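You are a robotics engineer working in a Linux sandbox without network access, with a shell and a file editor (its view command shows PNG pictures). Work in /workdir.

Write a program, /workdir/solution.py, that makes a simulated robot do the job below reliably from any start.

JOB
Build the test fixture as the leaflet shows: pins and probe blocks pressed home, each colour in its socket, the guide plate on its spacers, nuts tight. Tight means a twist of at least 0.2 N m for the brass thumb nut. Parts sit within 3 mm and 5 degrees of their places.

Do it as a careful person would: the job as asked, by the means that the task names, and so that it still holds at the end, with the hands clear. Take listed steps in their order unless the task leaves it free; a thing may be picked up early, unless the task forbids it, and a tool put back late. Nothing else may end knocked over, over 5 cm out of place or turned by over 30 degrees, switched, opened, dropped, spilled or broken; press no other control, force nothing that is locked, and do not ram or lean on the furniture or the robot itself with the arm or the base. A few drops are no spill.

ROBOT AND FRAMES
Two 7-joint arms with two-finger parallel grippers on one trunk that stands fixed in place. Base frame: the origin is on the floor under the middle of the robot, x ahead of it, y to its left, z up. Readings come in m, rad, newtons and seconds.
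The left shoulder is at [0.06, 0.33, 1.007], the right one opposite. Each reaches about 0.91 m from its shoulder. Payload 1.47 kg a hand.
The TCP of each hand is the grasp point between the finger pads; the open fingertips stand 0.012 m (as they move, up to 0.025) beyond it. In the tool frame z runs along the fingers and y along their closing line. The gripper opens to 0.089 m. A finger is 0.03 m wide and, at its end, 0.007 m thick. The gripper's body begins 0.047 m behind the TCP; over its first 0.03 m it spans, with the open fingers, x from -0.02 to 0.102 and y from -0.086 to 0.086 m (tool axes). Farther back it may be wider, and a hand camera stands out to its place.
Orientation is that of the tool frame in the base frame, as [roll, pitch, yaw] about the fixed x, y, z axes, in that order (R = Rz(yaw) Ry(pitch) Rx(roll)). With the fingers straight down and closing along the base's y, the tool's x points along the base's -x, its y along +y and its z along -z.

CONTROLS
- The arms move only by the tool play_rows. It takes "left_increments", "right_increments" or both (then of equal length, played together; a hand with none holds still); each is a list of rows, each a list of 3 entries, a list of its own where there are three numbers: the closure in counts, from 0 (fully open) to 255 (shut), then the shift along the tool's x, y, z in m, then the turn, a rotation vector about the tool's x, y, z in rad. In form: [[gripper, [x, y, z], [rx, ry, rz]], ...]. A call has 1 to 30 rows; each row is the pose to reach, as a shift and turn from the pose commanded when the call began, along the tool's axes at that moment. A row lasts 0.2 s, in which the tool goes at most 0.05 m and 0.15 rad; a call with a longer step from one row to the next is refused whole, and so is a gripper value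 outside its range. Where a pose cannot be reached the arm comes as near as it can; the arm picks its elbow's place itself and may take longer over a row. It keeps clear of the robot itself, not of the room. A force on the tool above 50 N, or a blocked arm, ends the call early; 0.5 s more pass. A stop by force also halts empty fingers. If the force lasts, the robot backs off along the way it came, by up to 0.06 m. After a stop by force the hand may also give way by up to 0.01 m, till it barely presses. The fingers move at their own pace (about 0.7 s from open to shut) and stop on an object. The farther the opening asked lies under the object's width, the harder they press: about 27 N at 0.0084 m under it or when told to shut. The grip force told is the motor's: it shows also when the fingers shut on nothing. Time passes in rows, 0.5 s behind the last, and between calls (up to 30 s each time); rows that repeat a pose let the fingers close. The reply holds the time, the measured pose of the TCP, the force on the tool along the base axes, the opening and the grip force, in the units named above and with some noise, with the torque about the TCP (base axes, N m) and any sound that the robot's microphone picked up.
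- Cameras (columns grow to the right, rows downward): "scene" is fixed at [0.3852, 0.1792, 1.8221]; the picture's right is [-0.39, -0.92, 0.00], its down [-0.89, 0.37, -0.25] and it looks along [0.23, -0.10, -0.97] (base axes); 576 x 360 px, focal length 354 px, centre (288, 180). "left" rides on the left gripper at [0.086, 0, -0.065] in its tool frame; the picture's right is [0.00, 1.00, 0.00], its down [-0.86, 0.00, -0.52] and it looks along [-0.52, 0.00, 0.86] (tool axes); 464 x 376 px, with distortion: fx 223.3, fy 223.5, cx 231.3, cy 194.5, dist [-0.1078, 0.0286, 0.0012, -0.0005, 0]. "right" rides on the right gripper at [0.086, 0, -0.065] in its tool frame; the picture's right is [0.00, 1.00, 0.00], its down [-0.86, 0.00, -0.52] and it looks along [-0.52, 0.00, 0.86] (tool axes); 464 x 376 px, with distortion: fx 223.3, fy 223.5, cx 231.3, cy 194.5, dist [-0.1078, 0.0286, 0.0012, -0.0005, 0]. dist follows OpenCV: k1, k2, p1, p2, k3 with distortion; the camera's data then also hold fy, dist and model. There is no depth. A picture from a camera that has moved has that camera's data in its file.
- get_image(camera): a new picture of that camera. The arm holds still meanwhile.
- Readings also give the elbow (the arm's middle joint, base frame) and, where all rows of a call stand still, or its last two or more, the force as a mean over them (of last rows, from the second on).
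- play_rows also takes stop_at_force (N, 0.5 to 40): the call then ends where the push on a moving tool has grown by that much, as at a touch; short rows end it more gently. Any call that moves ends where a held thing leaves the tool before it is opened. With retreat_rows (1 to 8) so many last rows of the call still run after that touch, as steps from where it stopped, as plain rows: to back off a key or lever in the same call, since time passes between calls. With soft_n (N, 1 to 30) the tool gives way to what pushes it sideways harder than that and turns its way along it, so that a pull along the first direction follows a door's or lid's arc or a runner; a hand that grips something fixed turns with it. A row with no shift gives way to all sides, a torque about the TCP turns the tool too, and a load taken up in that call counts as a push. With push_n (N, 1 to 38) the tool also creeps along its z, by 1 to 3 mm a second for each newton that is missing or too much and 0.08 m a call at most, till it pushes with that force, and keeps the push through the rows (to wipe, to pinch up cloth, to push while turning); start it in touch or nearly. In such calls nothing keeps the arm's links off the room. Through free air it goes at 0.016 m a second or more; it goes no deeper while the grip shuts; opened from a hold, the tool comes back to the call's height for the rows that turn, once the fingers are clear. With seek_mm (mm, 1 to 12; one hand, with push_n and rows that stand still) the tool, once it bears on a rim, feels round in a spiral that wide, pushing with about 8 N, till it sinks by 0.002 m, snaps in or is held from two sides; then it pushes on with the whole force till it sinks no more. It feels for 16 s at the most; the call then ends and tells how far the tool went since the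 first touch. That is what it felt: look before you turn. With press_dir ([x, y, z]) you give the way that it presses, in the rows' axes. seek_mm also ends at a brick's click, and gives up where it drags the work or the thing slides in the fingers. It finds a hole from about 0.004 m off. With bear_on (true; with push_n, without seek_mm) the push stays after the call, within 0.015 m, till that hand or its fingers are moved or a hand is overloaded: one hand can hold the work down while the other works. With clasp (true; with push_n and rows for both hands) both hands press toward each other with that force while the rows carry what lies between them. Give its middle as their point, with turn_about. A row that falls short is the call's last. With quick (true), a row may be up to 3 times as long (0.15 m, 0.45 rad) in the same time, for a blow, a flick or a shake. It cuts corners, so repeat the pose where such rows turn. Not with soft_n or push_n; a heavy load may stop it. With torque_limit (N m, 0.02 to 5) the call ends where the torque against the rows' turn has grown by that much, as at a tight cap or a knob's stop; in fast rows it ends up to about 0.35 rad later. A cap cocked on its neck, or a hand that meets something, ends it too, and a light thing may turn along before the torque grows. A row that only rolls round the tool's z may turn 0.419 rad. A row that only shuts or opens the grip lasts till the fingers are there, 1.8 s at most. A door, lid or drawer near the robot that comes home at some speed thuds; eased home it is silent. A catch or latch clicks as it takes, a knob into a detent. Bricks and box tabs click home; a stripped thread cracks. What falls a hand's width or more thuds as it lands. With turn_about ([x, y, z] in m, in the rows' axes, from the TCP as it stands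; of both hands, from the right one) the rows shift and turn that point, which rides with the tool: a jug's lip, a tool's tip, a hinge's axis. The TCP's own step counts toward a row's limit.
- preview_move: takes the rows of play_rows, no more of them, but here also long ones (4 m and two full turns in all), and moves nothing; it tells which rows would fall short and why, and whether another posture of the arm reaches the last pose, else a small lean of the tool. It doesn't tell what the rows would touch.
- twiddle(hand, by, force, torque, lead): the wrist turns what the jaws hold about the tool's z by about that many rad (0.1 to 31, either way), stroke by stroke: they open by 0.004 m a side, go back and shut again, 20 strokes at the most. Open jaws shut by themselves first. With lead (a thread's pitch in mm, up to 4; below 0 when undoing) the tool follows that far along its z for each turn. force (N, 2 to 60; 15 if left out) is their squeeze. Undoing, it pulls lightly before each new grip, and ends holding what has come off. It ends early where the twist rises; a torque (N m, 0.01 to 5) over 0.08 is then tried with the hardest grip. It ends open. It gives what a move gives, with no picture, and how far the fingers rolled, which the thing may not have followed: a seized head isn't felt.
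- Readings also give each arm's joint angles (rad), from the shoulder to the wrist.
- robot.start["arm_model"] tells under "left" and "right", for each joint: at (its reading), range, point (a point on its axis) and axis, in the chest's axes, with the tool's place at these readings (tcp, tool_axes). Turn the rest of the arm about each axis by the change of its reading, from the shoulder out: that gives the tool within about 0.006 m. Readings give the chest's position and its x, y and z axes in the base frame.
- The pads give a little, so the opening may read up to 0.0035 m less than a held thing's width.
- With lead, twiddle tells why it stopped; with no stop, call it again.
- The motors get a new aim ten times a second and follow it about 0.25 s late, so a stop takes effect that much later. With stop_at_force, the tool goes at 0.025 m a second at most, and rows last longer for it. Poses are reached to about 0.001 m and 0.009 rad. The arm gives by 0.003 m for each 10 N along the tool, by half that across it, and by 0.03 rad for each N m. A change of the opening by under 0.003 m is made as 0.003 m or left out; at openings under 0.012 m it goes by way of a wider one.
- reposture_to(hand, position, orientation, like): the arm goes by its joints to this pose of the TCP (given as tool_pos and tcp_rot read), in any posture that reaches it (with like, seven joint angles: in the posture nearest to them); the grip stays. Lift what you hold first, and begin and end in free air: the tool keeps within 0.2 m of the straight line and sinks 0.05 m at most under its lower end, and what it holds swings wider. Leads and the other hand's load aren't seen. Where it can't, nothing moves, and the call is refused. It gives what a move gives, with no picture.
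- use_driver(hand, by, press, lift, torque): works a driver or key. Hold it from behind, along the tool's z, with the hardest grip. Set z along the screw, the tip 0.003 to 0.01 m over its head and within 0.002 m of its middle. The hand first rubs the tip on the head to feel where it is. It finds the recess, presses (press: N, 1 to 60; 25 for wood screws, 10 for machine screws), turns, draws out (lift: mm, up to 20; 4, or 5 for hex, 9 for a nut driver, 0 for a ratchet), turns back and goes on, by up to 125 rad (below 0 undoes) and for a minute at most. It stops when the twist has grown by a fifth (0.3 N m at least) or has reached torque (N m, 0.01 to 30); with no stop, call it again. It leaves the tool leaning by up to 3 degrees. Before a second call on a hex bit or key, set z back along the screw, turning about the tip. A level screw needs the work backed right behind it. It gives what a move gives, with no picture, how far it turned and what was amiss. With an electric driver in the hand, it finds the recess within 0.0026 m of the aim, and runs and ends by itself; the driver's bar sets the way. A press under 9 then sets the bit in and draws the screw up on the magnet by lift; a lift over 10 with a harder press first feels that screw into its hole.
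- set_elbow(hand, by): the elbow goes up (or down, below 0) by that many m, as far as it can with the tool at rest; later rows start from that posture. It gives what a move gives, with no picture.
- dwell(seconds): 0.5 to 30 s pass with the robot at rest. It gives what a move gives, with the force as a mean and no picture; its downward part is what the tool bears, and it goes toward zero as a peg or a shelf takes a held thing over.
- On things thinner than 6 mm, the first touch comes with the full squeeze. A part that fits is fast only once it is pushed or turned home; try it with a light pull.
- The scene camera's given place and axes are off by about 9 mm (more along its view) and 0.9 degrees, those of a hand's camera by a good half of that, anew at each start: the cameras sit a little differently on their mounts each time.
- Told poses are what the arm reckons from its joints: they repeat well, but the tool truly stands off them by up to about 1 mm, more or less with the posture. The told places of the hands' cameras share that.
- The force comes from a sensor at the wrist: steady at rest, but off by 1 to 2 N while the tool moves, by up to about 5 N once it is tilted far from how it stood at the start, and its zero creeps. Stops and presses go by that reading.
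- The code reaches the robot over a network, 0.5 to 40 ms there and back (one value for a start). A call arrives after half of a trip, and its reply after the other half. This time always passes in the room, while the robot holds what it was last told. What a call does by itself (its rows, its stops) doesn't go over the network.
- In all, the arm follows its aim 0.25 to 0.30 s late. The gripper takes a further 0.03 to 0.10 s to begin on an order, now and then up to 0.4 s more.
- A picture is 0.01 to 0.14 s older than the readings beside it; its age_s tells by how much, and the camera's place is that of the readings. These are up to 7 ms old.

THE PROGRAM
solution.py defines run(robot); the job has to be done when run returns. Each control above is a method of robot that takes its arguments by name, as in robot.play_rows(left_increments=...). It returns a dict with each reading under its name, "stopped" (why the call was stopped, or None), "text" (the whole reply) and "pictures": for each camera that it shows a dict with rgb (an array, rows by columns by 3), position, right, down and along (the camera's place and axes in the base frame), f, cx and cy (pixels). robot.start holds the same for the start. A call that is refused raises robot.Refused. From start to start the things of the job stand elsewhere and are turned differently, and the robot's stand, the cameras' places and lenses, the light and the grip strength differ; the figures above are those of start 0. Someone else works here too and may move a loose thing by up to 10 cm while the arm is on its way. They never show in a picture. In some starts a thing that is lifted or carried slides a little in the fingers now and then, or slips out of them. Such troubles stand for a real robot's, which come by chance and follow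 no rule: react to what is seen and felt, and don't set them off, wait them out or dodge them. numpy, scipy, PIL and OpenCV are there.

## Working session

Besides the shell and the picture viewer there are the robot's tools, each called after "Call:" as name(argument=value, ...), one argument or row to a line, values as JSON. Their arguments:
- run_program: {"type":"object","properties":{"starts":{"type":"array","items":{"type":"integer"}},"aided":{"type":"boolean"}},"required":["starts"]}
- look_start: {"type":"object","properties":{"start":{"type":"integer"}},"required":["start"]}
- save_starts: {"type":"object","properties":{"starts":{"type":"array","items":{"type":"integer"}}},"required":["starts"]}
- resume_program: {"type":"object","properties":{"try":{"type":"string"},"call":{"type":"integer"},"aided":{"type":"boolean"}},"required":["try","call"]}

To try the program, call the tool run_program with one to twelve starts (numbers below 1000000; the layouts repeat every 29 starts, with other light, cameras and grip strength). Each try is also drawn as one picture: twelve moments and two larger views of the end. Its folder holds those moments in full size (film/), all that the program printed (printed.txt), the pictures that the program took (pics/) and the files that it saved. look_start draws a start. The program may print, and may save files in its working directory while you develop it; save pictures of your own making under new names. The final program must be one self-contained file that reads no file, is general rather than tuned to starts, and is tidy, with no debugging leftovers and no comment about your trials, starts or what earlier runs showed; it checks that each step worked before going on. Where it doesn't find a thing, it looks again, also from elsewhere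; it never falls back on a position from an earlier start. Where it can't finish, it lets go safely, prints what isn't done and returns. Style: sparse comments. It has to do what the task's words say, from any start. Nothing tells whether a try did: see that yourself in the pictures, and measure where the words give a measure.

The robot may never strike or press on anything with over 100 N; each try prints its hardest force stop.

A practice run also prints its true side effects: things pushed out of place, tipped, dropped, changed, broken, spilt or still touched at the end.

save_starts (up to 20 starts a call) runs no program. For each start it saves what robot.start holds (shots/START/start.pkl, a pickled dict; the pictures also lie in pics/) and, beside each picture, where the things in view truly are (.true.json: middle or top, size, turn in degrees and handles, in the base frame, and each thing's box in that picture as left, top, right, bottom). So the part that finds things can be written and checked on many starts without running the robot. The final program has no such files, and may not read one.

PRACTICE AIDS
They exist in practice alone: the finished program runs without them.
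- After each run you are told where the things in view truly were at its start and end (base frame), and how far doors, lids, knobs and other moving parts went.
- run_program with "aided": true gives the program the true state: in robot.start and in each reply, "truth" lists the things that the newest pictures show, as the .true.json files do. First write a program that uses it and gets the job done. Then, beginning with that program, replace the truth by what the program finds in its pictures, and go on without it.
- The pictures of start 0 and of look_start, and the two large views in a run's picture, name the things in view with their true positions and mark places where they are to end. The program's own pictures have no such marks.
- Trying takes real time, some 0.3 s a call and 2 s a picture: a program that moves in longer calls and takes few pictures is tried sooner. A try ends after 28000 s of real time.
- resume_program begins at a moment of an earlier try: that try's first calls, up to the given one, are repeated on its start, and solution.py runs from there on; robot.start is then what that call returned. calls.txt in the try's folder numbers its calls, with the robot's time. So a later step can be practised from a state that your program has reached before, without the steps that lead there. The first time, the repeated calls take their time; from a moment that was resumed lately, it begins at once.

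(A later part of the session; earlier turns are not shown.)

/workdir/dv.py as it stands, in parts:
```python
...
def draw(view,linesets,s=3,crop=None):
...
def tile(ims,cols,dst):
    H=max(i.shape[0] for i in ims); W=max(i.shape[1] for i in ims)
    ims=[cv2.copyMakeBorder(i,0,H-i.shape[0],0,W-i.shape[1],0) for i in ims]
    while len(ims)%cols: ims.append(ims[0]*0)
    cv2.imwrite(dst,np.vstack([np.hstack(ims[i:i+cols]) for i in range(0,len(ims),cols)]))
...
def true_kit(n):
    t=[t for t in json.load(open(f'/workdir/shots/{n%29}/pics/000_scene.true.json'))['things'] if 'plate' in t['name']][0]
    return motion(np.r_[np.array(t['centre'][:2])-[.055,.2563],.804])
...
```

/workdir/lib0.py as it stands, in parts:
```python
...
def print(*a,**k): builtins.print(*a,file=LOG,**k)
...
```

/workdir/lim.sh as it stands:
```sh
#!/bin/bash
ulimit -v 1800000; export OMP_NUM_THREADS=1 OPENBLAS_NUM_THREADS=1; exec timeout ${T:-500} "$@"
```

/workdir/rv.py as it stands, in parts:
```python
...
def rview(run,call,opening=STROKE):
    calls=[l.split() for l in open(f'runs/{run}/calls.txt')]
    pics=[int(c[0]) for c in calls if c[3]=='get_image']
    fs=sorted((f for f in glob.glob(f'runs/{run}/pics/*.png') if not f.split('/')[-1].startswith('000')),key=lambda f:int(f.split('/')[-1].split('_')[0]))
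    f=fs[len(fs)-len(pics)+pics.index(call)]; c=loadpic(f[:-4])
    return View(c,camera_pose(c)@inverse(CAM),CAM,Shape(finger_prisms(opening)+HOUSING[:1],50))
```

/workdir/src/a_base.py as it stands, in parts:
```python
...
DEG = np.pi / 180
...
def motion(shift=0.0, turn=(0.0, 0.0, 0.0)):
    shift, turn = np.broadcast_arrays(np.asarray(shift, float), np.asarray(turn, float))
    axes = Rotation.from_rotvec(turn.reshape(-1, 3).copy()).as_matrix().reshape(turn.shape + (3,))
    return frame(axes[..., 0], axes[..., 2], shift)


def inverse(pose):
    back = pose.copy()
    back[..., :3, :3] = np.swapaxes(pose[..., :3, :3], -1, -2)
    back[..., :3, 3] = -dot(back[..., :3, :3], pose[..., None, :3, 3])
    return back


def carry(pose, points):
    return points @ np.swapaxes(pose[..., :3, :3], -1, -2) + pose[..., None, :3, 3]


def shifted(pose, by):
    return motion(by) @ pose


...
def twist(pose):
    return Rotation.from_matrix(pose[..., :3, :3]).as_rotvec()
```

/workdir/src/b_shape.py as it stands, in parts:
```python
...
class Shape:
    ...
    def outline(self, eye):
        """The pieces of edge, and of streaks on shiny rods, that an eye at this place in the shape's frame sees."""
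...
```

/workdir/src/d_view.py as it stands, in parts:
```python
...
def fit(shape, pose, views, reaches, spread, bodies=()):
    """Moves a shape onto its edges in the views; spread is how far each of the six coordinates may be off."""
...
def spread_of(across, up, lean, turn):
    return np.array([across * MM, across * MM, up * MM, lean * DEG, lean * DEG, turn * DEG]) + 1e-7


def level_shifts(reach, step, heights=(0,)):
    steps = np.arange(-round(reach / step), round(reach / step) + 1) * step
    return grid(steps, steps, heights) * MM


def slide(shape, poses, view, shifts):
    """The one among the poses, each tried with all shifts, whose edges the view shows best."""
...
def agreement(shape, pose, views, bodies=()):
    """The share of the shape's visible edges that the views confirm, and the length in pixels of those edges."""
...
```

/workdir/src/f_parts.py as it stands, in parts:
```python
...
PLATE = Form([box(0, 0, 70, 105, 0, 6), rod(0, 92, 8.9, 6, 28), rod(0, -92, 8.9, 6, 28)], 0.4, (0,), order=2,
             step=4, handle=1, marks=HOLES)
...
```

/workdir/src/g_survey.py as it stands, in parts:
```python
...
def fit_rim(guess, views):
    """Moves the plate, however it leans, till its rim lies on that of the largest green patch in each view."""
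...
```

```bash
cd /workdir && cat src/h_scene.py; cat rv.py n13.py n16.py replay.py
```

```text
# ---- Keeping track of the bench

PLATE_SEAT, PLATE_PLAY = motion(32 * MM * UP), 2.5 * MM


class Unfinished(Exception):
    pass


class Scene:
    """What is known of the bench, and the looks that keep it up to date."""

    def __init__(self, robot):
        self.robot, self.arms = robot, [Arm(robot, 'left'), Arm(robot, 'right')]
        self.fixture = self.tray = motion([0.6, 0, DECK_HEIGHT])  # where to look first
        self.leaflet = self.colours = self.clutter = self.clear = None
        self.loose, self.fitted, self.mishaps, self.caution = [], [], [], 1.0

    def at(self, x, y, z):
        return self.fixture @ motion(np.array([x, y, z]) * MM)

    def bodies(self, without=()):
        large = [(FIXTURE, self.fixture), (TRAY, self.tray)] + [(LEAFLET, self.leaflet)] * (self.leaflet is not None)
        return large + [(part.shape, part.pose) for part in self.loose + self.fitted if part not in without]

    def terrain(self, without=()):
        return Terrain(self.tray, self.bodies(without), self.clutter)

    def park(self, arm):
        rest = shifted(leaning(-UP, arm.side * 0.8), arm.shoulder + [0.17, arm.side * 0.17, 0.05])
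        for _ in range(3):
            if not arm.parked:
                arm.travel(rest, self.terrain())
                arm.parked = offset(arm.pose, rest) < 0.1

    def use(self, arm):
        for other in self.arms:
            if other is not arm:
                self.park(other)

    def look_at(self, arms, target, span, **wishes):
        """Takes a picture of the target with the arm that is placed best, and returns that arm and its view."""
        terrain = self.terrain()
        options = [(*arm.vantage(target, span, terrain, **wishes), arm) for arm in arms]
        cost, pose, arm = min(options, key=lambda option: option[0] + 1.5 * option[2].parked)
        if cost < HOPELESS:
            self.use(arm)
            arm.travel(pose, terrain, None if len(arm.load) else STROKE)
        return arm, arm.look()

    def look_twice(self, target, span):
        arm, first = self.look_at(self.arms, target, span, aside=0.35)
        return [first, self.look_at([arm], target, span, sight=target - first.eye, aside=0.7)[1]]

    def overview(self):
        for arm in sorted(self.arms, key=lambda a: -a.side * a.pose[1, 3]):
            self.park(arm)
        picture = self.robot.get_image(camera='scene')['pictures']['scene']
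        return View(picture, camera_pose(picture), np.eye(4))

    def sweep(self, arm, spun=1):
        places = [(self.tray @ motion(np.array([x, arm.side * y, BOARD]) * MM))[:3, 3] for x, y, _ in SWEEP]
        return [self.look_at([arm], place, 0.26, spin=spun * row[2])[1] for place, row in zip(places, SWEEP)]

    def acquaint(self, arm):
        """Calibrates the arm's camera on the fixture and sweeps its half of the tray; None where they disagree."""
        told, views = arm.mount, []
        for span, aside, spin in ((0.26, 0, -1.7), (0.22, 0.6, -1.7), (0.22, 0.6, 0), (0.22, 0.6, 1.7)):
            search, turn = (20, 0) if views else (55, 6)
            views.append(self.look_at([arm], self.fixture[:3, 3], span, aside=aside, spin=spin)[1])
            align(views[-1], self.fixture, locate(FIXTURE, self.fixture, views[-1], search, turn))
            arm.mount, (self.fixture,) = calibrate(views, self.bodies()[:1], told, spread_of(search - 5, 8, 0, 4))
            self.tray = self.fixture
        log('   acquaint', arm.name, self.fixture[:3, 3], [round(agreement(FIXTURE, self.fixture, [view])[0], 2) for view in views])
        if min(agreement(FIXTURE, self.fixture, [view])[0] for view in views) < 0.42:
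            arm.mount = told
            return None
        views += self.sweep(arm)
        arm.mount, (self.fixture, self.tray) = calibrate(views, self.bodies()[:2], arm.mount, spread_of(3, 3, 0, 1))
        return views

    def find_kit(self, wide):
        """Finds the fixture and the tray, brings both arms into agreement on them and returns all views taken."""
        left, right = self.arms
        for attempt in range(5):
            view = self.look_at([self.arms[attempt % 2]], self.tray[:3, 3], 0.4)[1] if attempt > 1 else wide
            guess = find_deck(view)
            if guess is None:
                continue
            self.fixture = self.tray = guess
            first = self.acquaint(left)
            kit = self.fixture, self.tray
            second = first and self.acquaint(right)
            if second:
                bias = (kit[0] - self.fixture)[:3, 3]
                right.correct(bias)
                for view in second:
                    view.carrier = shifted(view.carrier, bias)
                self.fixture, self.tray = kit
                return first + second
        raise Unfinished('the fixture was not found')

    def find_leaflet(self, views):
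        def looks():
            yield from views[::-1]
            for y in (-80, -220, 60, -20, 200):
                yield self.look_at(self.arms, self.at(200, y, -20)[:3, 3], 0.33, sight=np.array([0.6, 0, -0.8]))[1]
        readings = []
        for reading in filter(None, (read_leaflet(view, self.tray) for view in looks())):
            self.leaflet, self.colours = reading
            if self.colours in readings:
                break
            readings.append(self.colours)
        if not readings:
            raise Unfinished('the leaflet could not be read')

    def survey(self):
        wide = self.overview()
        views = self.find_kit(wide)
        align(wide, self.fixture, locate(FIXTURE, self.fixture, wide, 55, 4))
        calibrate([wide], self.bodies()[:2], wide.mount, spread_of(0, 0, 0, 0))
        self.find_leaflet(views)
        self.clutter, self.clear = find_clutter([wide] + views, self.tray, self.leaflet)
        self.loose = list(filter(None, [find_plate([wide] + views[4:10], self.tray)]))
        self.recognise(views, self.tray[:3, 3], 0.6)

    def recognise(self, views, spot, radius, close=False):
        """Renews what is known of the small loose parts around the spot, and returns what seems to be right at it."""
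        small = [part for part in self.loose if part.form is not PLATE]
        near = [part for part in small if apart(part.place, spot) < radius + 10 * MM and (close or not part.sure)]
        ground = Terrain(self.tray, self.bodies(small))
        points = np.argwhere(self.clear) * CELL + ground.origin
        points = points[(apart(points, spot[:2]) < radius) & (points[:, 0] < self.tray[0, 3] + 0.28)]
        points = np.c_[points, ground.height(points, -20) + 10 * MM]
        points = points[ground.height(points, 8) < self.fixture[2, 3] + 0.065]
        hints = [part for part in near if part.sure or close and part.share]
        found = detect(views, points, ground, self.bodies(near), hints)
        for part in found:
            clearly = part.share > part.form.enough + self.caution * (0.06 + 0.1 * (self.astray(part) > 0))
            part.sure = part.fresh = close and (part.sure or clearly)
        kept = [part for part in found if part.sure or not close]
        for part in near:
            shown = apart(part.place, spot) < radius - 10 * MM and any(v.shows(part.place[None])[0] for v in views)
            if shown or any(apart(part.place, other.place) < 15 * MM for other in kept):
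                self.loose.remove(part)
        self.loose += kept
        log('   seen', [(p.name, ((p.place - self.fixture[:3, 3]) * 1e3).round().tolist(), round(float(p.share), 2)) for p in kept if p.share])
        return [part for part in found if apart(part.place, spot) < 20 * MM]

    def examine(self, part):
        """Renews what is known of the part and its neighbours from close by; a doubtful one gets a third look."""
        if part.form is PLATE:
            return self.examine_plate(part)
        views = self.look_twice(part.place, 0.14)
        self.follow_fixture(views[0], least=4 * MM)
        if any(not other.sure and other.share for other in self.recognise(views, part.place, 45 * MM, close=True)):
            sight = unit(part.place - views[0].eye) + unit(part.place - views[1].eye)
            views.append(self.look_at(self.arms, part.place, 0.14, sight=sight, aside=0.6)[1])
            self.recognise(views, part.place, 45 * MM, close=True)

    def examine_plate(self, lead):
        views = self.look_twice(lead.place, 0.27)
        plate = find_plate(views, self.tray)
        self.loose.remove(lead)
        if plate:
            beneath = min(plate.pose @ inverse(PLATE_SEAT) @ PLATE.turns, key=lambda pose: distance(pose, self.fixture))
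            if abs(beneath[2, 3] - self.fixture[2, 3]) < 3 * MM and angle(beneath[:3, 2], UP) < 2 * DEG:
                self.move_fixture(beneath, PLATE_PLAY)
            else:
                self.follow_fixture(views[0], [(PLATE.shape, plate.pose)], 4 * MM)
            plate.sure = plate.fresh = True
            self.loose.append(plate)

    def search_around(self, spot, name):
        """Looks for a part that has fallen or been moved; failing that, it is most likely right at the spot."""
        spot = np.r_[spot[:2], self.terrain().height(spot, -20)]
        if name != 'plate':
            self.recognise(self.look_twice(spot, 0.25), spot, 0.135)
        self.loose.append(Part(name, motion(spot + 7 * MM * UP)))

    def search_again(self, name, spun):
        views = [view for arm in sorted(self.arms, key=lambda a: a.parked) for view in self.sweep(arm, spun)]
        if name == 'plate':
            self.loose += filter(None, [find_plate(views, self.tray)])
            return
        for part in self.loose:
            part.sure = False
        self.recognise(views, self.tray[:3, 3], 0.6)

    def aboard(self, part):
        """Whether the part lies on the fixture."""
        place = carry(inverse(self.fixture), part.place)[0]
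        return place[2] > 0 and (np.abs(place) < FIXTURE.half[0] + 10 * MM)[:2].all()

    def astray(self, part):
        """How far the part lies beyond the tray's surroundings."""
        outside = np.abs(carry(inverse(self.tray), part.place)[0] - TRAY.middle[0]) - TRAY.half[0]
        return max(outside[:2].max() - 30 * MM, 0)

    def promise(self, part, name, goal):
        """How good a lead this is for a part of that name that is wanted at the goal."""
        certainty = min(part.share / part.form.enough, 1.5)
        if part.name != name:
            return 0.3 - 0.2 * certainty - 4 * self.astray(part)
        trouble = sum(apart(part.place, place) < 12 * MM for place in self.mishaps)
        bother = 0.6 * apart(part.place, goal) + 0.35 * min(trouble, 2) + 4 * self.astray(part)
        return 1.1 + part.fresh + self.aboard(part) + certainty / 4 + 0.2 * part.sure - bother

    def find(self, name, goal):
        """A loose part of this name that has just been seen from close by."""
        for spun, least, self.caution in ((-1, 0.04, 1), (1, -0.15, 0.7), (-2, -0.4, 0.4), (None, -0.8, 0.2)):
            for _ in range(16):
                leads = [part for part in self.loose
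                         if part.name == name or not part.sure and 'plate' not in (name, part.name)]
                lead = max(leads, key=lambda part: self.promise(part, name, goal), default=None)
                if lead is None or self.promise(lead, name, goal) < least:
                    break
                if lead.fresh:
                    return lead
                self.examine(lead)
                if lead in self.loose:
                    self.loose.remove(lead)
                if lead.sure and name != 'plate' and not any(part.fresh and part.name == name for part in self.loose):
                    self.search_around(lead.place, 'unknown')
            if spun:
                self.search_again(name, spun)
        raise Unfinished(f'no loose {name} was found')

    def confirm(self, part, view, spread=spread_of(1.5, 0.2, 1, 3)):
        """The part as the view shows it near its supposed pose, or None where it is not there."""
        bodies = self.bodies([part])
        if view.shows(carry(part.pose, part.form.hull), bodies).mean() < 0.25:
            return part
        evidence = Evidence(part.place, {view: 0}, bodies)
        pose = evidence.refine(part.form, part.pose, spread)
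        share = evidence.rate(part.form, pose)[0]
        keep('confirm', view, part, bodies)
        log('   confirm', part.name, ((pose - part.pose)[:3, 3] * 1e3).round(1), (twist(pose @ inverse(part.pose)) / DEG).round(1), round(share, 2))
        return Part(part.name, pose, share) if share > part.form.still_there else None

    def follow_fixture(self, view, held=(), least=0.0, doubted=False):
        """Moves the fixture, which stands loose, to where the view shows it, and returns the change.

        Where its place is in doubt, it is looked for from farther off. A fitted plate hides it and stands in for it.
        """
        def tracked(shape, rise):
            bodies = [*self.bodies(), *held]
            seen = fit(shape, self.fixture @ rise, [view], (6, 4, 2, 1), spread_of(2, 0.4, 0, 0.7), bodies)
            return seen, *agreement(shape, seen, [view], bodies)
        shape, rise, enough = FIXTURE, np.eye(4), 800
        seen, share, length = tracked(shape, rise)
        log('   fixture', ((seen - self.fixture)[:3, 3] * 1e3).round(1), (twist(seen) / DEG).round(2), round(share, 2), round(length))
        if any(part.form is PLATE for part in self.fitted) and (doubted or length < enough or share < 0.4):
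            shape, rise, least = PLATE.shape, PLATE_SEAT, max(least, PLATE_PLAY)
            seen, share, length = tracked(shape, rise)
            log('   by plate', ((seen - self.fixture @ rise)[:3, 3] * 1e3).round(1), (twist(seen @ inverse(self.fixture)) / DEG).round(2), round(share, 2), round(length))
            enough = 400 if share > 0.5 else enough
        if doubted or length > enough and share < 0.3:
            view = self.look_at([arm for arm in self.arms if not arm.parked], self.fixture[:3, 3], 0.28, aside=0.3)[1]
            seen = locate(shape, self.fixture @ rise, view, 110, 24, 5)
            share, length = agreement(shape, seen, [view], self.bodies()[2:] if shape is FIXTURE else ())
            log('   fixture anew', ((seen - self.fixture)[:3, 3] * 1e3).round(1), (twist(seen) / DEG).round(2), round(share, 2), round(length))
        seen = seen @ inverse(rise)
        if length < enough or share < 0.3 or abs(seen[2, 3] - self.fixture[2, 3]) > 6 * MM:
            return np.eye(4)
        return self.move_fixture(seen, least)

    def move_fixture(self, seen, least):
        """Moves the fixture and all on it, unless no stud would shift by `least`, and returns the change."""
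        seen = frame(heading(bearing(seen[:3, 0])), UP, np.r_[seen[:2, 3], self.fixture[2, 3]])
        change = seen @ inverse(self.fixture)
        studs = np.array([self.at(*stud, 0) for stud in STUDS])
        if offset(change @ studs, studs).max() < least:
            return np.eye(4)
        log('   MOVED' if least else '   moved', (offset(change @ studs, studs).max() * 1e3).round(1))
        for part in self.fitted + list(filter(self.aboard, self.loose)):
            part.pose = change @ part.pose
        self.fixture = seen
        return change
from dv import *
def rview(run,call,opening=STROKE):
    calls=[l.split() for l in open(f'runs/{run}/calls.txt')]
    pics=[int(c[0]) for c in calls if c[3]=='get_image']
    fs=sorted((f for f in glob.glob(f'runs/{run}/pics/*.png') if not f.split('/')[-1].startswith('000')),key=lambda f:int(f.split('/')[-1].split('_')[0]))
    f=fs[len(fs)-len(pics)+pics.index(call)]; c=loadpic(f[:-4])
    return View(c,camera_pose(c)@inverse(CAM),CAM,Shape(finger_prisms(opening)+HOUSING[:1],50))
from rv import *
kit=true_kit(202); print(kit[:3,3]); ims=[]
for call,op in ((771,.03),(784,.018),(795,.018),(810,STROKE),(813,STROKE)):
    v=rview('045_start202',call,op); t=v.carrier
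    print(call,'tool',((t-kit)[:3,3]*1e3).round(1),'z',t[:3,2].round(2),'y',t[:3,1].round(2))
    best=[]
    g0=kit@motion([.055,.256,-.034]) if call==771 else kit@motion([0,0,.064]) if call<800 else kit@motion([.02,0,.05])
    for rx in (-10,0,10):
      for ry in (-20,-10,0,10):
        k=g0[:3,3]+[0,.092,.017]; g=motion(k,np.array([rx,ry,0])*DEG)@motion(-k)@g0
        p=fit(PLATE.shape,fit_rim(g,[v]),[v],(6,4,3,2,1),spread_of(4,4,4,3)); best.append((agreement(PLATE.shape,p,[v])[0],p))
    s,p=max(best,key=lambda b:b[0]); print('   plate',((p-kit)[:3,3]*1e3).round(1),(twist(p)/DEG).round(1),round(s,2),'knob in tool',((inverse(t)@p@motion([0,.092,.017]))[:3,3]*1e3).round(1))
    ims.append(draw(v,[carry(p,v.outline(PLATE.shape,p)),carry(kit,v.outline(FIXTURE,kit))],1.3))
tile(ims,3,'v/a.png')
from rv import *
import sys
sc=restore('runs/047_start210/snap_plan.pkl',FakeRobot()); K=sc.fixture
d=pickle.load(open('data/r210.pkl','rb')); loose=d.pop('loose'); vars(sc).update(d); sc.loose=[Part(n,p) for n,p in loose]
pin=min(sc.loose,key=lambda p:apart(p.place,np.array([.825,-.077,0]))); base=pin.pose.copy(); T=sc.terrain([pin])
for dz,tilt,yaw in [(0,0,0),(-.5,0,0),(-1,0,0),(-1.5,0,0),(0,3,0),(0,-3,0),(0,6,0),(0,-6,0),(0,10,0),(0,-10,0),(0,0,15),(0,0,-15),(0,0,30),(0,0,-30),(0,0,45),(0,0,-45),(0,0,90)]:
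    pin.pose=nudged(base,np.r_[0,0,dz*MM,tilt*DEG,0,yaw*DEG]); t=time.time()
    P=Plan(sc,pin,BUSHES[0]).choose(); print(dz,tilt,yaw,describe(P),P.rake,round(time.time()-t,1),flush=True)
v=rview('045_start210',82); print((v.carrier-K)[:3,3]*1e3,v.carrier[:3,:3])
from rv import *
import dv,sys
def replay(run,n):
    fs=sorted((f for f in glob.glob(f'runs/{run}/pics/*.png') if not f.split('/')[-1].startswith('000')),key=lambda f:int(f.split('/')[-1].split('_')[0]))
    R=FakeRobot(); R.start=pickle.load(open(f'shots/{n}/start.pkl','rb')); sc=Scene(R); told={a.name:a.mount for a in sc.arms}; it=iter(fs)
    def overview():
        c=loadpic(next(it)[:-4]); return View(c,camera_pose(c),np.eye(4))
    def look_at(arms,*a,**k):
        f=next(it); c=loadpic(f[:-4]); arm=[a for a in sc.arms if a.name in f.split('_')[-1]][0]
        arm.pose=arm.aim=shifted(camera_pose(c)@inverse(told[arm.name]),arm.bias)
        return arm,View(c,arm.pose,arm.mount,Shape(finger_prisms(STROKE)+HOUSING[:1],50))
    sc.overview,sc.look_at=overview,look_at
    sc.survey(); return sc
if __name__=='__main__':
    sc=replay('045_start210',210); K=sc.fixture
    print(sc.leaflet[:3,3]*1e3,twist(sc.leaflet)/DEG,K[:3,3]*1e3,sc.tray[:3,3]*1e3,sc.arms[1].bias)
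    print([(p.name,((p.place-K[:3,3])*1e3).round().tolist()) for p in sc.loose if p.place[0]>K[0,3]+.08])
    pin=min(sc.loose,key=lambda p:apart(p.place,np.array([.825,-.077,0]))); sc.examine(pin)
    pin=min(sc.loose,key=lambda p:apart(p.place,np.array([.825,-.077,0]))); print(pin.name,pin.pose*[1,1,1,1000])
    sc.arms[0].parked=True
    P=Plan(sc,pin,BUSHES[0]).choose(); print(describe(P),P.rake)
    del sc.overview,sc.look_at
    pickle.dump({k:v for k,v in vars(sc).items() if k in('fixture','tray','leaflet','clutter','clear')}|dict(loose=[(p.name,p.pose) for p in sc.loose]),open('data/r210.pkl','wb'))
    ims=[]
    for T in (P.terrain,restore('runs/047_start210/snap_plan.pkl',FakeRobot()).terrain()):
        h=T.heights[250:850,500:1100][::-1,::-1]; ims.append(cv2.applyColorMap(np.uint8(((h-.74)*1200).clip(0,255)),cv2.COLORMAP_JET))
    tile(ims,2,'v/a.png')
```

```bash
cd /workdir && awk '$1>=768 && $1<=816' runs/045_start202/calls.txt | cut -c1-260; ./lim.sh python3 n13.py; cat dv.py | head -80
```

```text
768 1267.5 s play_rows
769 1268.5 s play_rows
770 1269.2 s play_rows
771 1269.3 s get_image
772 1270.5 s play_rows
773 1272.3 s play_rows
774 1273.3 s play_rows
775 1274.3 s play_rows
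776 1277.1 s play_rows
777 1277.9 s play_rows
778 1278.6 s play_rows
779 1279.4 s play_rows
780 1280.4 s play_rows
781 1281.2 s play_rows
782 1282.1 s play_rows
783 1282.9 s play_rows
784 1282.9 s get_image
785 1284.3 s play_rows
786 1285.1 s play_rows
787 1286.0 s play_rows
788 1286.8 s play_rows
789 1287.8 s play_rows
790 1288.6 s play_rows
791 1289.6 s play_rows
792 1290.3 s play_rows
793 1291.3 s play_rows
794 1292.1 s play_rows
795 1292.1 s get_image
796 1293.2 s play_rows
797 1294.0 s play_rows
798 1294.8 s play_rows
799 1295.5 s play_rows
800 1296.5 s play_rows
801 1297.3 s play_rows
802 1298.3 s play_rows
803 1299.5 s play_rows
804 1311.1 s play_rows
805 1312.1 s play_rows
806 1313.1 s play_rows
807 1314.3 s play_rows
808 1316.7 s play_rows
809 1317.5 s play_rows
810 1317.5 s get_image
811 1321.8 s play_rows
812 1322.6 s play_rows
813 1322.6 s get_image
814 1328.7 s play_rows
815 1330.2 s set_elbow
816 1331.0 s play_rows
[ 0.64 -0.17  0.8 ]
771 tool [ 49.5 348.8  45.4] z [ 0.08  0.   -1.  ] y [-0. -1. -0.]
   plate [ 51.1 254.2 -42.3] [-0.1  0.4  0. ] 0.89 knob in tool [-4.2  2.7 70.7]
784 tool [ -1.9  94.5 102.5] z [ 0.1  -0.   -0.99] y [ 0.01 -1.    0.  ]
   plate [ 9.4 -0.1 50.6] [  2.2 -12.1   1.6] 0.39 knob in tool [ 1.4  3.4 32.3]
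795 tool [-7.4 93.6 98.1] z [ 0.07  0.01 -1.  ] y [ 0.01 -1.   -0.  ]
   plate [ 8.  -1.7 59.6] [ -3.2 -12.7   1.5] 0.43 knob in tool [ 7.8  2.8 27.9]
810 tool [-93.9 -15.4 161.2] z [ 0.53  0.01 -0.85] y [-0.54 -0.77 -0.34]
   plate [18.8 -1.8 38.2] [ 0.3 -6.6  3.2] 0.78 knob in tool [ -41.4 -101.7  146.3]
813 tool [-63.   29.3 170.9] z [ 0.35 -0.12 -0.93] y [ 0.92 -0.15  0.37]
   plate [24.  -9.2 42.1] [-0.3 -7.   3.1] 0.78 knob in tool [ 74.1  23.7 126.1]
import json,glob,os,pickle,time
for _f in sorted(glob.glob('/workdir/'+os.environ.get('SRC','src')+'/[a-z]_*.py')): exec(compile(open(_f).read(),_f,'exec'))
CAM=frame(np.array([0,1.,0]),unit(np.array([-.5164,0,.8564])),np.array([.086,0,-.065]))
def loadpic(p):
    c=json.load(open(p+'.json')); c['rgb']=cv2.imread(p+'.png')[:,:,::-1].copy(); return c
def draw(view,linesets,s=3,crop=None):
    im=cv2.resize(np.clip(view.rgb,0,255).astype(np.uint8)[:,:,::-1],None,fx=s,fy=s,interpolation=cv2.INTER_CUBIC)
    for k,lines in enumerate(linesets):
        if not len(lines): continue
        e=(view.project(lines.mean(1))+.5+.5j)*s-.5-.5j
        for a in e: cv2.circle(im,(int(a.real*16),int(a.imag*16)),12,[(255,0,255),(0,0,255),(0,255,0),(255,255,0)][k%4],-1,cv2.LINE_AA,4)
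    if crop is not None:
        x0,y0,x1,y1=[int(c*s) for c in crop]; P=int(400*s); im=cv2.copyMakeBorder(im,P,P,P,P,0)[y0+P:y1+P,x0+P:x1+P]
    return im
def tile(ims,cols,dst):
    H=max(i.shape[0] for i in ims); W=max(i.shape[1] for i in ims)
    ims=[cv2.copyMakeBorder(i,0,H-i.shape[0],0,W-i.shape[1],0) for i in ims]
    while len(ims)%cols: ims.append(ims[0]*0)
    cv2.imwrite(dst,np.vstack([np.hstack(ims[i:i+cols]) for i in range(0,len(ims),cols)]))
np.set_printoptions(precision=2,suppress=True,linewidth=200)
def unpack(d):
    pic=dict(rgb=d['rgb'],f=d['focal'][0],fy=d['focal'][1],cx=d['centre'].real+.5,cy=d['centre'].imag+.5,dist=d['dist'])
    v=View(pic,d['carrier'],d['mount'],d['fingers'] and Shape(d['fingers'],50)); v.truth=d.get('truth'); v.arm=d.get('arm'); return v
def load_survey(p):
    d=pickle.load(open(p,'rb')); return unpack(d['wide']),[unpack(v) for v in d['views']],d['kit'],d['start']
def truth_of(wide,views):
    out=[]
    for t in [t for v in [wide]+views for t in (v.truth or [])]:
        if not any(o['name']==t['name'] and np.linalg.norm(np.subtract(o['centre'],t['centre']))<.004 for o in out): out.append(t)
    return out
def dataset(n):
    d=pickle.load(open(f'/workdir/data/{n}.pkl','rb')); return unpack(d['wide']),[unpack(v) for v in d['views']],d['kit'],d['truth'],d['start']
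def runviews(run,arm,k=None):
    out=[]
    for p in sorted(glob.glob(f'/workdir/{run}/pics/*_{arm}.json'))[1:][:k]:
        c=loadpic(p[:-5]); out.append(View(c,camera_pose(c)@inverse(CAM),CAM,Shape(finger_prisms(STROKE)+HOUSING[:1],50)))
    return out
def true_kit(n):
    t=[t for t in json.load(open(f'/workdir/shots/{n%29}/pics/000_scene.true.json'))['things'] if 'plate' in t['name']][0]
    return motion(np.r_[np.array(t['centre'][:2])-[.055,.2563],.804])
def log(*a): pass
def keep(*a): pass
def snapshot(*a): pass
class FakeRobot:
    def __init__(s):
        s.start=pickle.load(open('/workdir/shots/0/start.pkl','rb')); s.Refused=RuntimeError
import pickle as _pickle, zlib as _zlib
_t=open('/workdir/dev_tail.py').read(); exec(_t[_t.index('def restore'):])
def kept(path):
    f = open(path, 'rb')
    while True:
        try: yield pickle.load(f)
        except EOFError: return
import re as _re
def runview(run,call,sc):
    ns=[int(m) for m in _re.findall(r'#(\d+) pic',open(f'/workdir/runs/{run}/log.txt').read())]
    fs=sorted((f for f in glob.glob(f'/workdir/runs/{run}/pics/*.png') if not f.split('/')[-1].startswith('000')),key=lambda f:int(f.split('/')[-1].split('_')[0]))
    f=fs[len(fs)-len(ns)+ns.index(call)]; name=f.split('_')[-1][:-4]; c=loadpic(f[:-4]); arm=[a for a in sc.arms if a.name==name][0]
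    c0=loadpic(f'/workdir/runs/{run}/pics/000_{name}'); 
    p0=motion(0,Rotation.from_euler('xyz',[np.pi,0,np.pi]).as_rotvec())
    st=pickle.load(open(f"/workdir/shots/{int(run.split('start')[1])%29}/start.pkl",'rb')); a0=Arm(type('R',(),dict(start=st))(),name)
    op=float(_re.findall(r'#%d t=.* op=(\S+)'%(call-1),open(f'/workdir/runs/{run}/log.txt').read())[0])
    return View(c,shifted(camera_pose(c)@inverse(a0.mount),arm.bias),arm.mount,Shape(finger_prisms(op)+HOUSING[:1],50))
```

View /workdir/v/a.png

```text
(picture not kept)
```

```bash
cd /workdir && cat src/g_survey.py | sed -n 1,147p
```

```text
# ---- Finding the large things

def top_view(view, corner, cells):
    """The picture as it falls on a level grid; cells that it does not cover are black."""
    points = grid(np.arange(cells[0]) * CELL, np.arange(cells[1]) * CELL, [0.0]) + corner
    return (sample(view.rgb, view.project(points)) * view.shows(points)[:, None]).reshape(*cells, 3)


def find_deck(view):
    """Where a level rectangle of the deck's size and tint stands out most from its surroundings."""
    corner = np.array([0.2, -0.7, DECK_HEIGHT])
    tints = hues(top_view(view, corner, (230, 350)))['yellow'].clip(0, 0.3)
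    offsets, best = level_shifts(160, CELL / MM), []
    for yaw in np.arange(-30, 31, 3) * DEG:
        beyond = (np.abs(carry(motion(0, -yaw * UP), offsets)) - FIXTURE.half[0]).max(1).reshape(81, 81)
        rim = (beyond > 0) & (beyond < 20 * MM)
        scores = cv2.filter2D(tints, -1, ((beyond <= 0) / (beyond <= 0).sum() - rim / rim.sum()).astype(np.float32))
        cell = np.unravel_index(scores.argmax(), scores.shape)
        best.append((scores.max(), motion(corner + np.array([*cell, 0]) * CELL, yaw * UP)))
    score, pose = max(best, key=lambda b: b[0])
    return pose if score > 0.04 else None


def turned(pose, degrees):
    return [nudged(pose, np.r_[0, 0, 0, 0, 0, yaw * DEG]) for yaw in degrees]


def locate(shape, guess, view, search, turn=0, step=2.5):
    """Where the view shows a shape that is within so many mm and degrees of the guess."""
    shifts = level_shifts(search, step, np.linspace(-1, 1, 7) * min(search, 15))
    found = slide(shape, turned(guess, np.arange(-turn, turn + 1, 2)), view, shifts)
    return fit(shape, found, [view], (5, 4, 3, 2), spread_of(3, 5, 1, 2))


def calibrate(views, bodies, mount, spread):
    """The mount of the camera that took the views and the poses of the bodies in them, adjusted together."""
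    values = np.zeros((1 + len(bodies)) * 6)
    spread = np.r_[spread_of(6, 8, 0.7, 0.7), np.tile(spread, len(bodies))]
    shapes, poses = zip(*bodies)

    def unpacked(trial):
        camera, *nudges = trial.reshape(-1, 6)
        return mount @ motion(camera[:3], camera[3:]), list(map(nudged, poses, nudges))
    for reach, slacks in ((3, (20, 5, 2)), (3, (1,)), (2, (0.7,)), (1, (0.5,)), (1, (0.5,))):
        placed = list(zip(shapes, unpacked(values)[1]))
        seen = [(k, Sighting(view, *body, reach, placed)) for view in views for k, body in enumerate(placed)]
        weights = np.concatenate([s.weights for _, s in seen])

        def misfit(trial):
            camera, moved = unpacked(trial)
            return np.concatenate([s.misfit(moved[k], s.view.carrier @ camera) for k, s in seen]), weights
        for slack in slacks:
            values = adjust(misfit, values, spread, slack)
        for view in views:
            view.mount = unpacked(values)[0]
    return unpacked(values)


def align(view, pose, seen):
    """Moves the view's camera on its mount so that what it saw in one pose lies in the other."""
    view.mount = inverse(view.carrier) @ pose @ inverse(seen) @ view.pose


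def green_patches(view, kit, height):
    """Poses of the large green patches in the view, y along their length, supposing they lie at this height."""
    corner = kit[:3, 3] + [-0.3, -0.6, height * MM]
    green = np.uint8(hues(top_view(view, corner, (200, 300)))['green'] > 0.08)
    count, labels = cv2.connectedComponents(cv2.morphologyEx(green, cv2.MORPH_CLOSE, np.ones((5, 5))))
    poses = []
    for cells in sorted((np.argwhere(labels == k) for k in range(1, count)), key=len, reverse=True):
        if len(cells) > 120:
            middle, sides, turn = cv2.minAreaRect(cells.astype(np.int32))
            poses.append(motion(corner + np.r_[middle, 0] * CELL, (turn + 90 * (sides[0] > sides[1])) * DEG * UP))
    return poses


def fit_rim(guess, views):
    """Moves the plate, however it leans, till its rim lies on that of the largest green patch in each view."""
    rim, depths, values = Shape([box(0, 0, 70, 105, 3, 3)], 8).edges.mean(1), [], np.zeros(6)
    for view in views:
        green = cv2.morphologyEx(np.uint8(hues(view.rgb)['green'] > 0.08), cv2.MORPH_OPEN, np.ones((3, 3)))
        outlines = cv2.findContours(green, cv2.RETR_EXTERNAL, cv2.CHAIN_APPROX_SIMPLE)[0]
        largest = [cv2.convexHull(outline) for outline in sorted(outlines, key=cv2.contourArea)[-1:]]
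        patch = cv2.drawContours(0 * green, largest, -1, 1, -1)
        inside, outside = (cv2.distanceTransform(mask, cv2.DIST_L2, 3) for mask in (patch, 1 - patch))
        depths.append((inside - outside).clip(-99))

    def misfit(trial):
        points = carry(nudged(guess, trial), rim)
        return (np.concatenate([sample(depth, view.project(points)) for view, depth in zip(views, depths)]),
                np.concatenate([view.shows(points, border=6) for view in views]))
    for slack in (30, 30, 20, 20, 10, 10, 5, 5, 3, 3):
        values = adjust(misfit, values, spread_of(60, 60, 25, 25), slack)
    return nudged(guess, values)


def find_plate(views, kit):
    for view in views:
        for patch in green_patches(view, kit, RAIL_TOP + 6):
            guesses = [locate(PLATE.shape, shifted(patch, -6 * MM * UP), view, 15, 4)]
            guesses += [fit_rim(guess, views) for guess in turned(patch, (0, 90))]
            poses = [fit(PLATE.shape, guess, views, (4, 3, 2, 1), spread_of(2, 3, 1.5, 1)) for guess in guesses]
            pose = max(poses, key=lambda pose: agreement(PLATE.shape, pose, views))
            share, length = agreement(PLATE.shape, pose, views)
            log('   plate', ((pose - kit)[:3, 3] * 1e3).round(1), (twist(pose) / DEG).round(1), round(share, 2), round(length))
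            if share > PLATE.enough and length > 400:
                return Part('plate', pose, share)
    return None


def read_leaflet(view, kit):
    """The pose of the leaflet's drawing from above, and the colour that it shows for each socket."""
    dots = np.c_[SOCKETS, np.zeros(9)][:, None] * PANEL_SCALE * MM + level_shifts(1.2, 1.2)
    for patch in green_patches(view, kit, TABLE + PANEL_HEIGHT):
        guesses = turned(motion(patch[:3, 3], -LEAFLET_LEAN * Y), range(-48, 49, 6))
        pose = fit(PANEL, slide(PANEL, guesses, view, level_shifts(16, 2)), [view], (4, 2, 1), spread_of(5, 1, 0.3, 5))
        if view.shows(carry(pose, PANEL.corners[0])).all() and agreement(PANEL, pose, [view])[0] > 0.45:
            tones = hues(sample(view.rgb, view.project(carry(pose, dots))).mean(1))
            names = [max(tones, key=lambda name: tones[name][k]) for k in range(9)]
            if all(names.count(name) == 3 for name in COLOURS):
                return pose, names
    return None


def find_clutter(views, kit, leaflet):
    """Assumed heights of whatever large things hide the table from all views, and the cells that are clear."""
    corner = kit[:3, 3] + [*Terrain.CORNER, TABLE * MM]
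    bare = np.zeros([round(side * MM / CELL) for side in Terrain.SIZE], np.uint8)
    for view in views:
        colours = top_view(view, corner, bare.shape)
        blue = blur((colours[..., 2] - colours[..., 0]) / (colours.max(-1) + 20), 0.8)
        bare |= blue > max(0.6 * np.percentile(blue, 98), 0.15)

    def cells_of(shape, pose):
        outline = np.round((carry(pose, shape.corners.reshape(-1, 3)) - corner)[:, 1::-1] / CELL).astype(np.int32)
        return cv2.dilate(cv2.fillConvexPoly(0 * bare, cv2.convexHull(outline), 1), np.ones((5, 5)))
    bare |= cells_of(TRAY, kit)
    front = np.flatnonzero(bare[:99, 60:-60].mean(1) <= 0.3).max(initial=-1) + 1
    hidden = 1 - bare
    hidden[:front + 2] = 0
    hidden = cv2.morphologyEx(hidden, cv2.MORPH_OPEN, cv2.getStructuringElement(cv2.MORPH_ELLIPSE, (13, 13)))
    clear = 1 - cv2.dilate(hidden, np.ones((9, 9))) | cells_of(TRAY, kit)
    clear[:max(front - 2, 0)] = 0
    if leaflet is not None:
        hidden &= 1 - cv2.dilate(cells_of(LEAFLET, leaflet), np.ones((7, 7)))
    heights = np.minimum(1.5 * CELL * cv2.distanceTransform(hidden, cv2.DIST_L2, 3), 0.08)
    return cv2.resize(heights, Terrain.SIZE[::-1], interpolation=cv2.INTER_NEAREST), clear
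```

```bash
cd /workdir && cat > n18.py <<'E'
from rv import *
kit=true_kit(202); ims=[]
for call,op in ((784,.018),(795,.018)):
    v=rview('045_start202',call,op); t=v.carrier
    g0=shifted(kit,[0,0,0]); g0[:3,3]=(t@motion([0,0,.0257]))[:3,3]-[0,.092,.017]
    res=[]; t0=time.time()
    grip=(t@motion([0,0,.02]))[:3,3]
    for ry in range(-40,41,5):
      for rx in (0,):
        g=motion(grip,t[:3,1]*ry*DEG)@motion(-grip)@g0
        for how in (0,1):
            p=fit_rim(g,[v]) if how else slide(PLATE.shape,[g],v,level_shifts(9,3,(-6,-3,0,3)))
            p=fit(PLATE.shape,p,[v],(8,5,3,2,1),spread_of(3,3,3,3)); s=agreement(PLATE.shape,p,[v])[0]; res.append((s,p))
            print(ry,how,(twist(p)/DEG).round(1),round(s,2),((inverse(t)@p@motion([0,.092,.017]))[:3,3]*1e3).round(1))
    s,p=max(res,key=lambda b:b[0]); print(time.time()-t0)
    ims.append(draw(v,[carry(p,v.outline(PLATE.shape,p))],2))
tile(ims,2,'v/a.png')
E
./lim.sh python3 n18.py
```

```text
-40 0 [ 1.6 40.3 -1.9] 0.13 [-1.6  1.6 30.7]
-40 1 [ 7.  47.5  3.3] 0.29 [30.9  0.8 60.4]
-35 0 [ 0.5 35.4 -0. ] 0.1 [-0.2  1.4 30.9]
-35 1 [ 6.3 41.2  2.6] 0.22 [24.2 -0.4 64. ]
-30 0 [-1.6 30.   0.3] 0.11 [-14.4   0.6  27. ]
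-30 1 [ 6.6 35.4  2.3] 0.22 [18.9 -0.4 64.5]
-25 0 [-0.2 25.6  0.1] 0.1 [-11.9   0.7  22.1]
-25 1 [ 5.7 26.1  1.5] 0.19 [11.6 -0.7 64.3]
-20 0 [ 0.7 19.2 -0.4] 0.14 [-11.5   0.8  20.4]
-20 1 [1.9 8.3 0.4] 0.22 [ 2.8 -2.2 59. ]
-15 0 [-0.  14.5  0.3] 0.23 [ 5.5  1.  32.4]
-15 1 [2.9 0.8 0.3] 0.28 [ 2.  -0.5 49.3]
-10 0 [-0.5 11.8  0.3] 0.22 [ 7.6  0.4 30. ]
-10 1 [ 2.1 -3.   0.3] 0.3 [ 1.6  0.3 45. ]
-5 0 [0.6 2.1 0.3] 0.33 [ 5.6  3.6 21. ]
-5 1 [ 1.3 -6.2  0.6] 0.27 [ 1.3  1.6 42.1]
0 0 [-0.   0.5  0.2] 0.38 [ 2.5  3.4 22.8]
0 1 [ 1.2 -5.7  0.6] 0.26 [ 1.2  1.  42.9]
5 0 [-0.6 -5.4  0.7] 0.42 [ 2.4  2.6 34.1]
5 1 [ 1.6 -7.6  0.7] 0.28 [ 1.4  1.9 39.6]
10 0 [ -1.1 -10.4   1.3] 0.43 [ 2.3  3.2 27.4]
10 1 [  2.3 -12.9   1.5] 0.39 [ 1.3  3.5 31.3]
15 0 [ -1.  -17.7   0.9] 0.46 [ 2.   2.8 34.7]
15 1 [  1.5 -14.9   1.1] 0.38 [ 2.   3.5 29. ]
20 0 [ -0.7 -20.1   0.4] 0.79 [ 2.4  2.7 34.2]
20 1 [  2.2 -16.7   1.3] 0.32 [ 3.   4.5 23.9]
25 0 [ -0.7 -20.2   0.4] 0.79 [ 2.4  2.7 34.1]
25 1 [  1.2 -17.4   1.3] 0.26 [ 3.3  4.3 24. ]
30 0 [ -0.  -29.4  -0.2] 0.28 [ 5.5  3.3 30.6]
30 1 [  3.  -20.8   1. ] 0.32 [ 4.4  5.3 16.4]
35 0 [  2.1 -33.8  -0.5] 0.28 [ 9.4  3.9 26.4]
35 1 [ -0.5 -24.7   0.2] 0.28 [ 7.1  5.2 12.5]
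40 0 [  1.2 -37.9  -0.6] 0.25 [ 8.1  4.  26.6]
40 1 [ -0.5 -24.9   0.1] 0.29 [ 7.3  5.2 12. ]
1.8827381134033203
-40 0 [ 0.5 41.6  0.3] 0.1 [-0.8 -2.8 30.2]
-40 1 [ 6.3 40.9  3. ] 0.18 [34.5 -0.4 51.6]
-35 0 [-0.4 36.9 -0. ] 0.1 [-4.5 -2.3 32.5]
-35 1 [ 6.4 37.4  2.8] 0.2 [31.1 -0.3 52. ]
-30 0 [-0.5 28.8  1.1] 0.09 [-10.3   0.4  23.1]
-30 1 [ 6.2 32.7  2.4] 0.21 [27.  -0.7 52.2]
-25 0 [-0.7 22.9  0.1] 0.14 [-9.6  0.7 21.8]
-25 1 [ 5.1 25.6  1.7] 0.21 [21.6 -0.5 50.3]
-20 0 [ 1.1 22.1 -0.4] 0.16 [-8.9  3.  20.6]
-20 1 [ 6.9 18.6  1.7] 0.24 [17.3  1.2 44.4]
-15 0 [-0.  15.1 -0.1] 0.13 [-11.8   2.9  21.8]
-15 1 [ 4.9 13.3  1.1] 0.22 [14.5 -0.2 43.3]
-10 0 [ 0.9  9.6 -1.2] 0.09 [-8.3  3.1 20.7]
-10 1 [4.8 4.7 0.7] 0.22 [11.5  1.7 35.4]
-5 0 [-0.2  0.2  0.3] 0.44 [ 8.1  2.3 31.9]
-5 1 [4.6 4.  0.7] 0.22 [11.3  1.8 34.8]
0 0 [-0.2  0.2  0.3] 0.44 [ 8.1  2.4 31.9]
0 1 [4.6 0.5 0.6] 0.29 [10.7  2.1 30.9]
5 0 [-1.4 -6.5  1.7] 0.44 [ 6.9  2.8 31.3]
5 1 [ 2.7 -8.7  1.5] 0.35 [ 8.3  3.9 21.7]
10 0 [-0.7 -7.2  0.8] 0.43 [ 9.   2.9 28.8]
10 1 [ 3.9 -7.7  1.4] 0.35 [ 8.2  4.1 21.9]
15 0 [ -1.8 -19.5   0.7] 0.78 [ 8.5  2.6 31.6]
15 1 [ -2.5 -12.1   1.5] 0.45 [ 7.8  3.  26.7]
20 0 [ -1.8 -19.6   0.7] 0.78 [ 8.5  2.7 31.5]
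20 1 [ -1.2 -10.8   1.6] 0.44 [ 8.   3.4 24.4]
25 0 [ -0.4 -24.4   0.3] 0.42 [ 9.8  2.7 33.5]
25 1 [ -5.4 -17.8   1.1] 0.36 [ 8.5  2.8 28. ]
30 0 [  1.4 -29.2   0.1] 0.25 [10.7  3.6 28.9]
30 1 [ -3.9 -13.7   5.7] 0.2 [ 6.9  7.1 21.1]
35 0 [  0.6 -33.9  -0.4] 0.28 [11.3  3.7 27.5]
35 1 [ -2.2 -17.4   0.7] 0.41 [ 9.1  3.9 18.8]
40 0 [ -0.  -40.9  -1.3] 0.12 [-4.3  5.4 22.2]
40 1 [ -4.2 -28.2  -0.2] 0.2 [13.8  5.3  7.1]
1.7525620460510254
```

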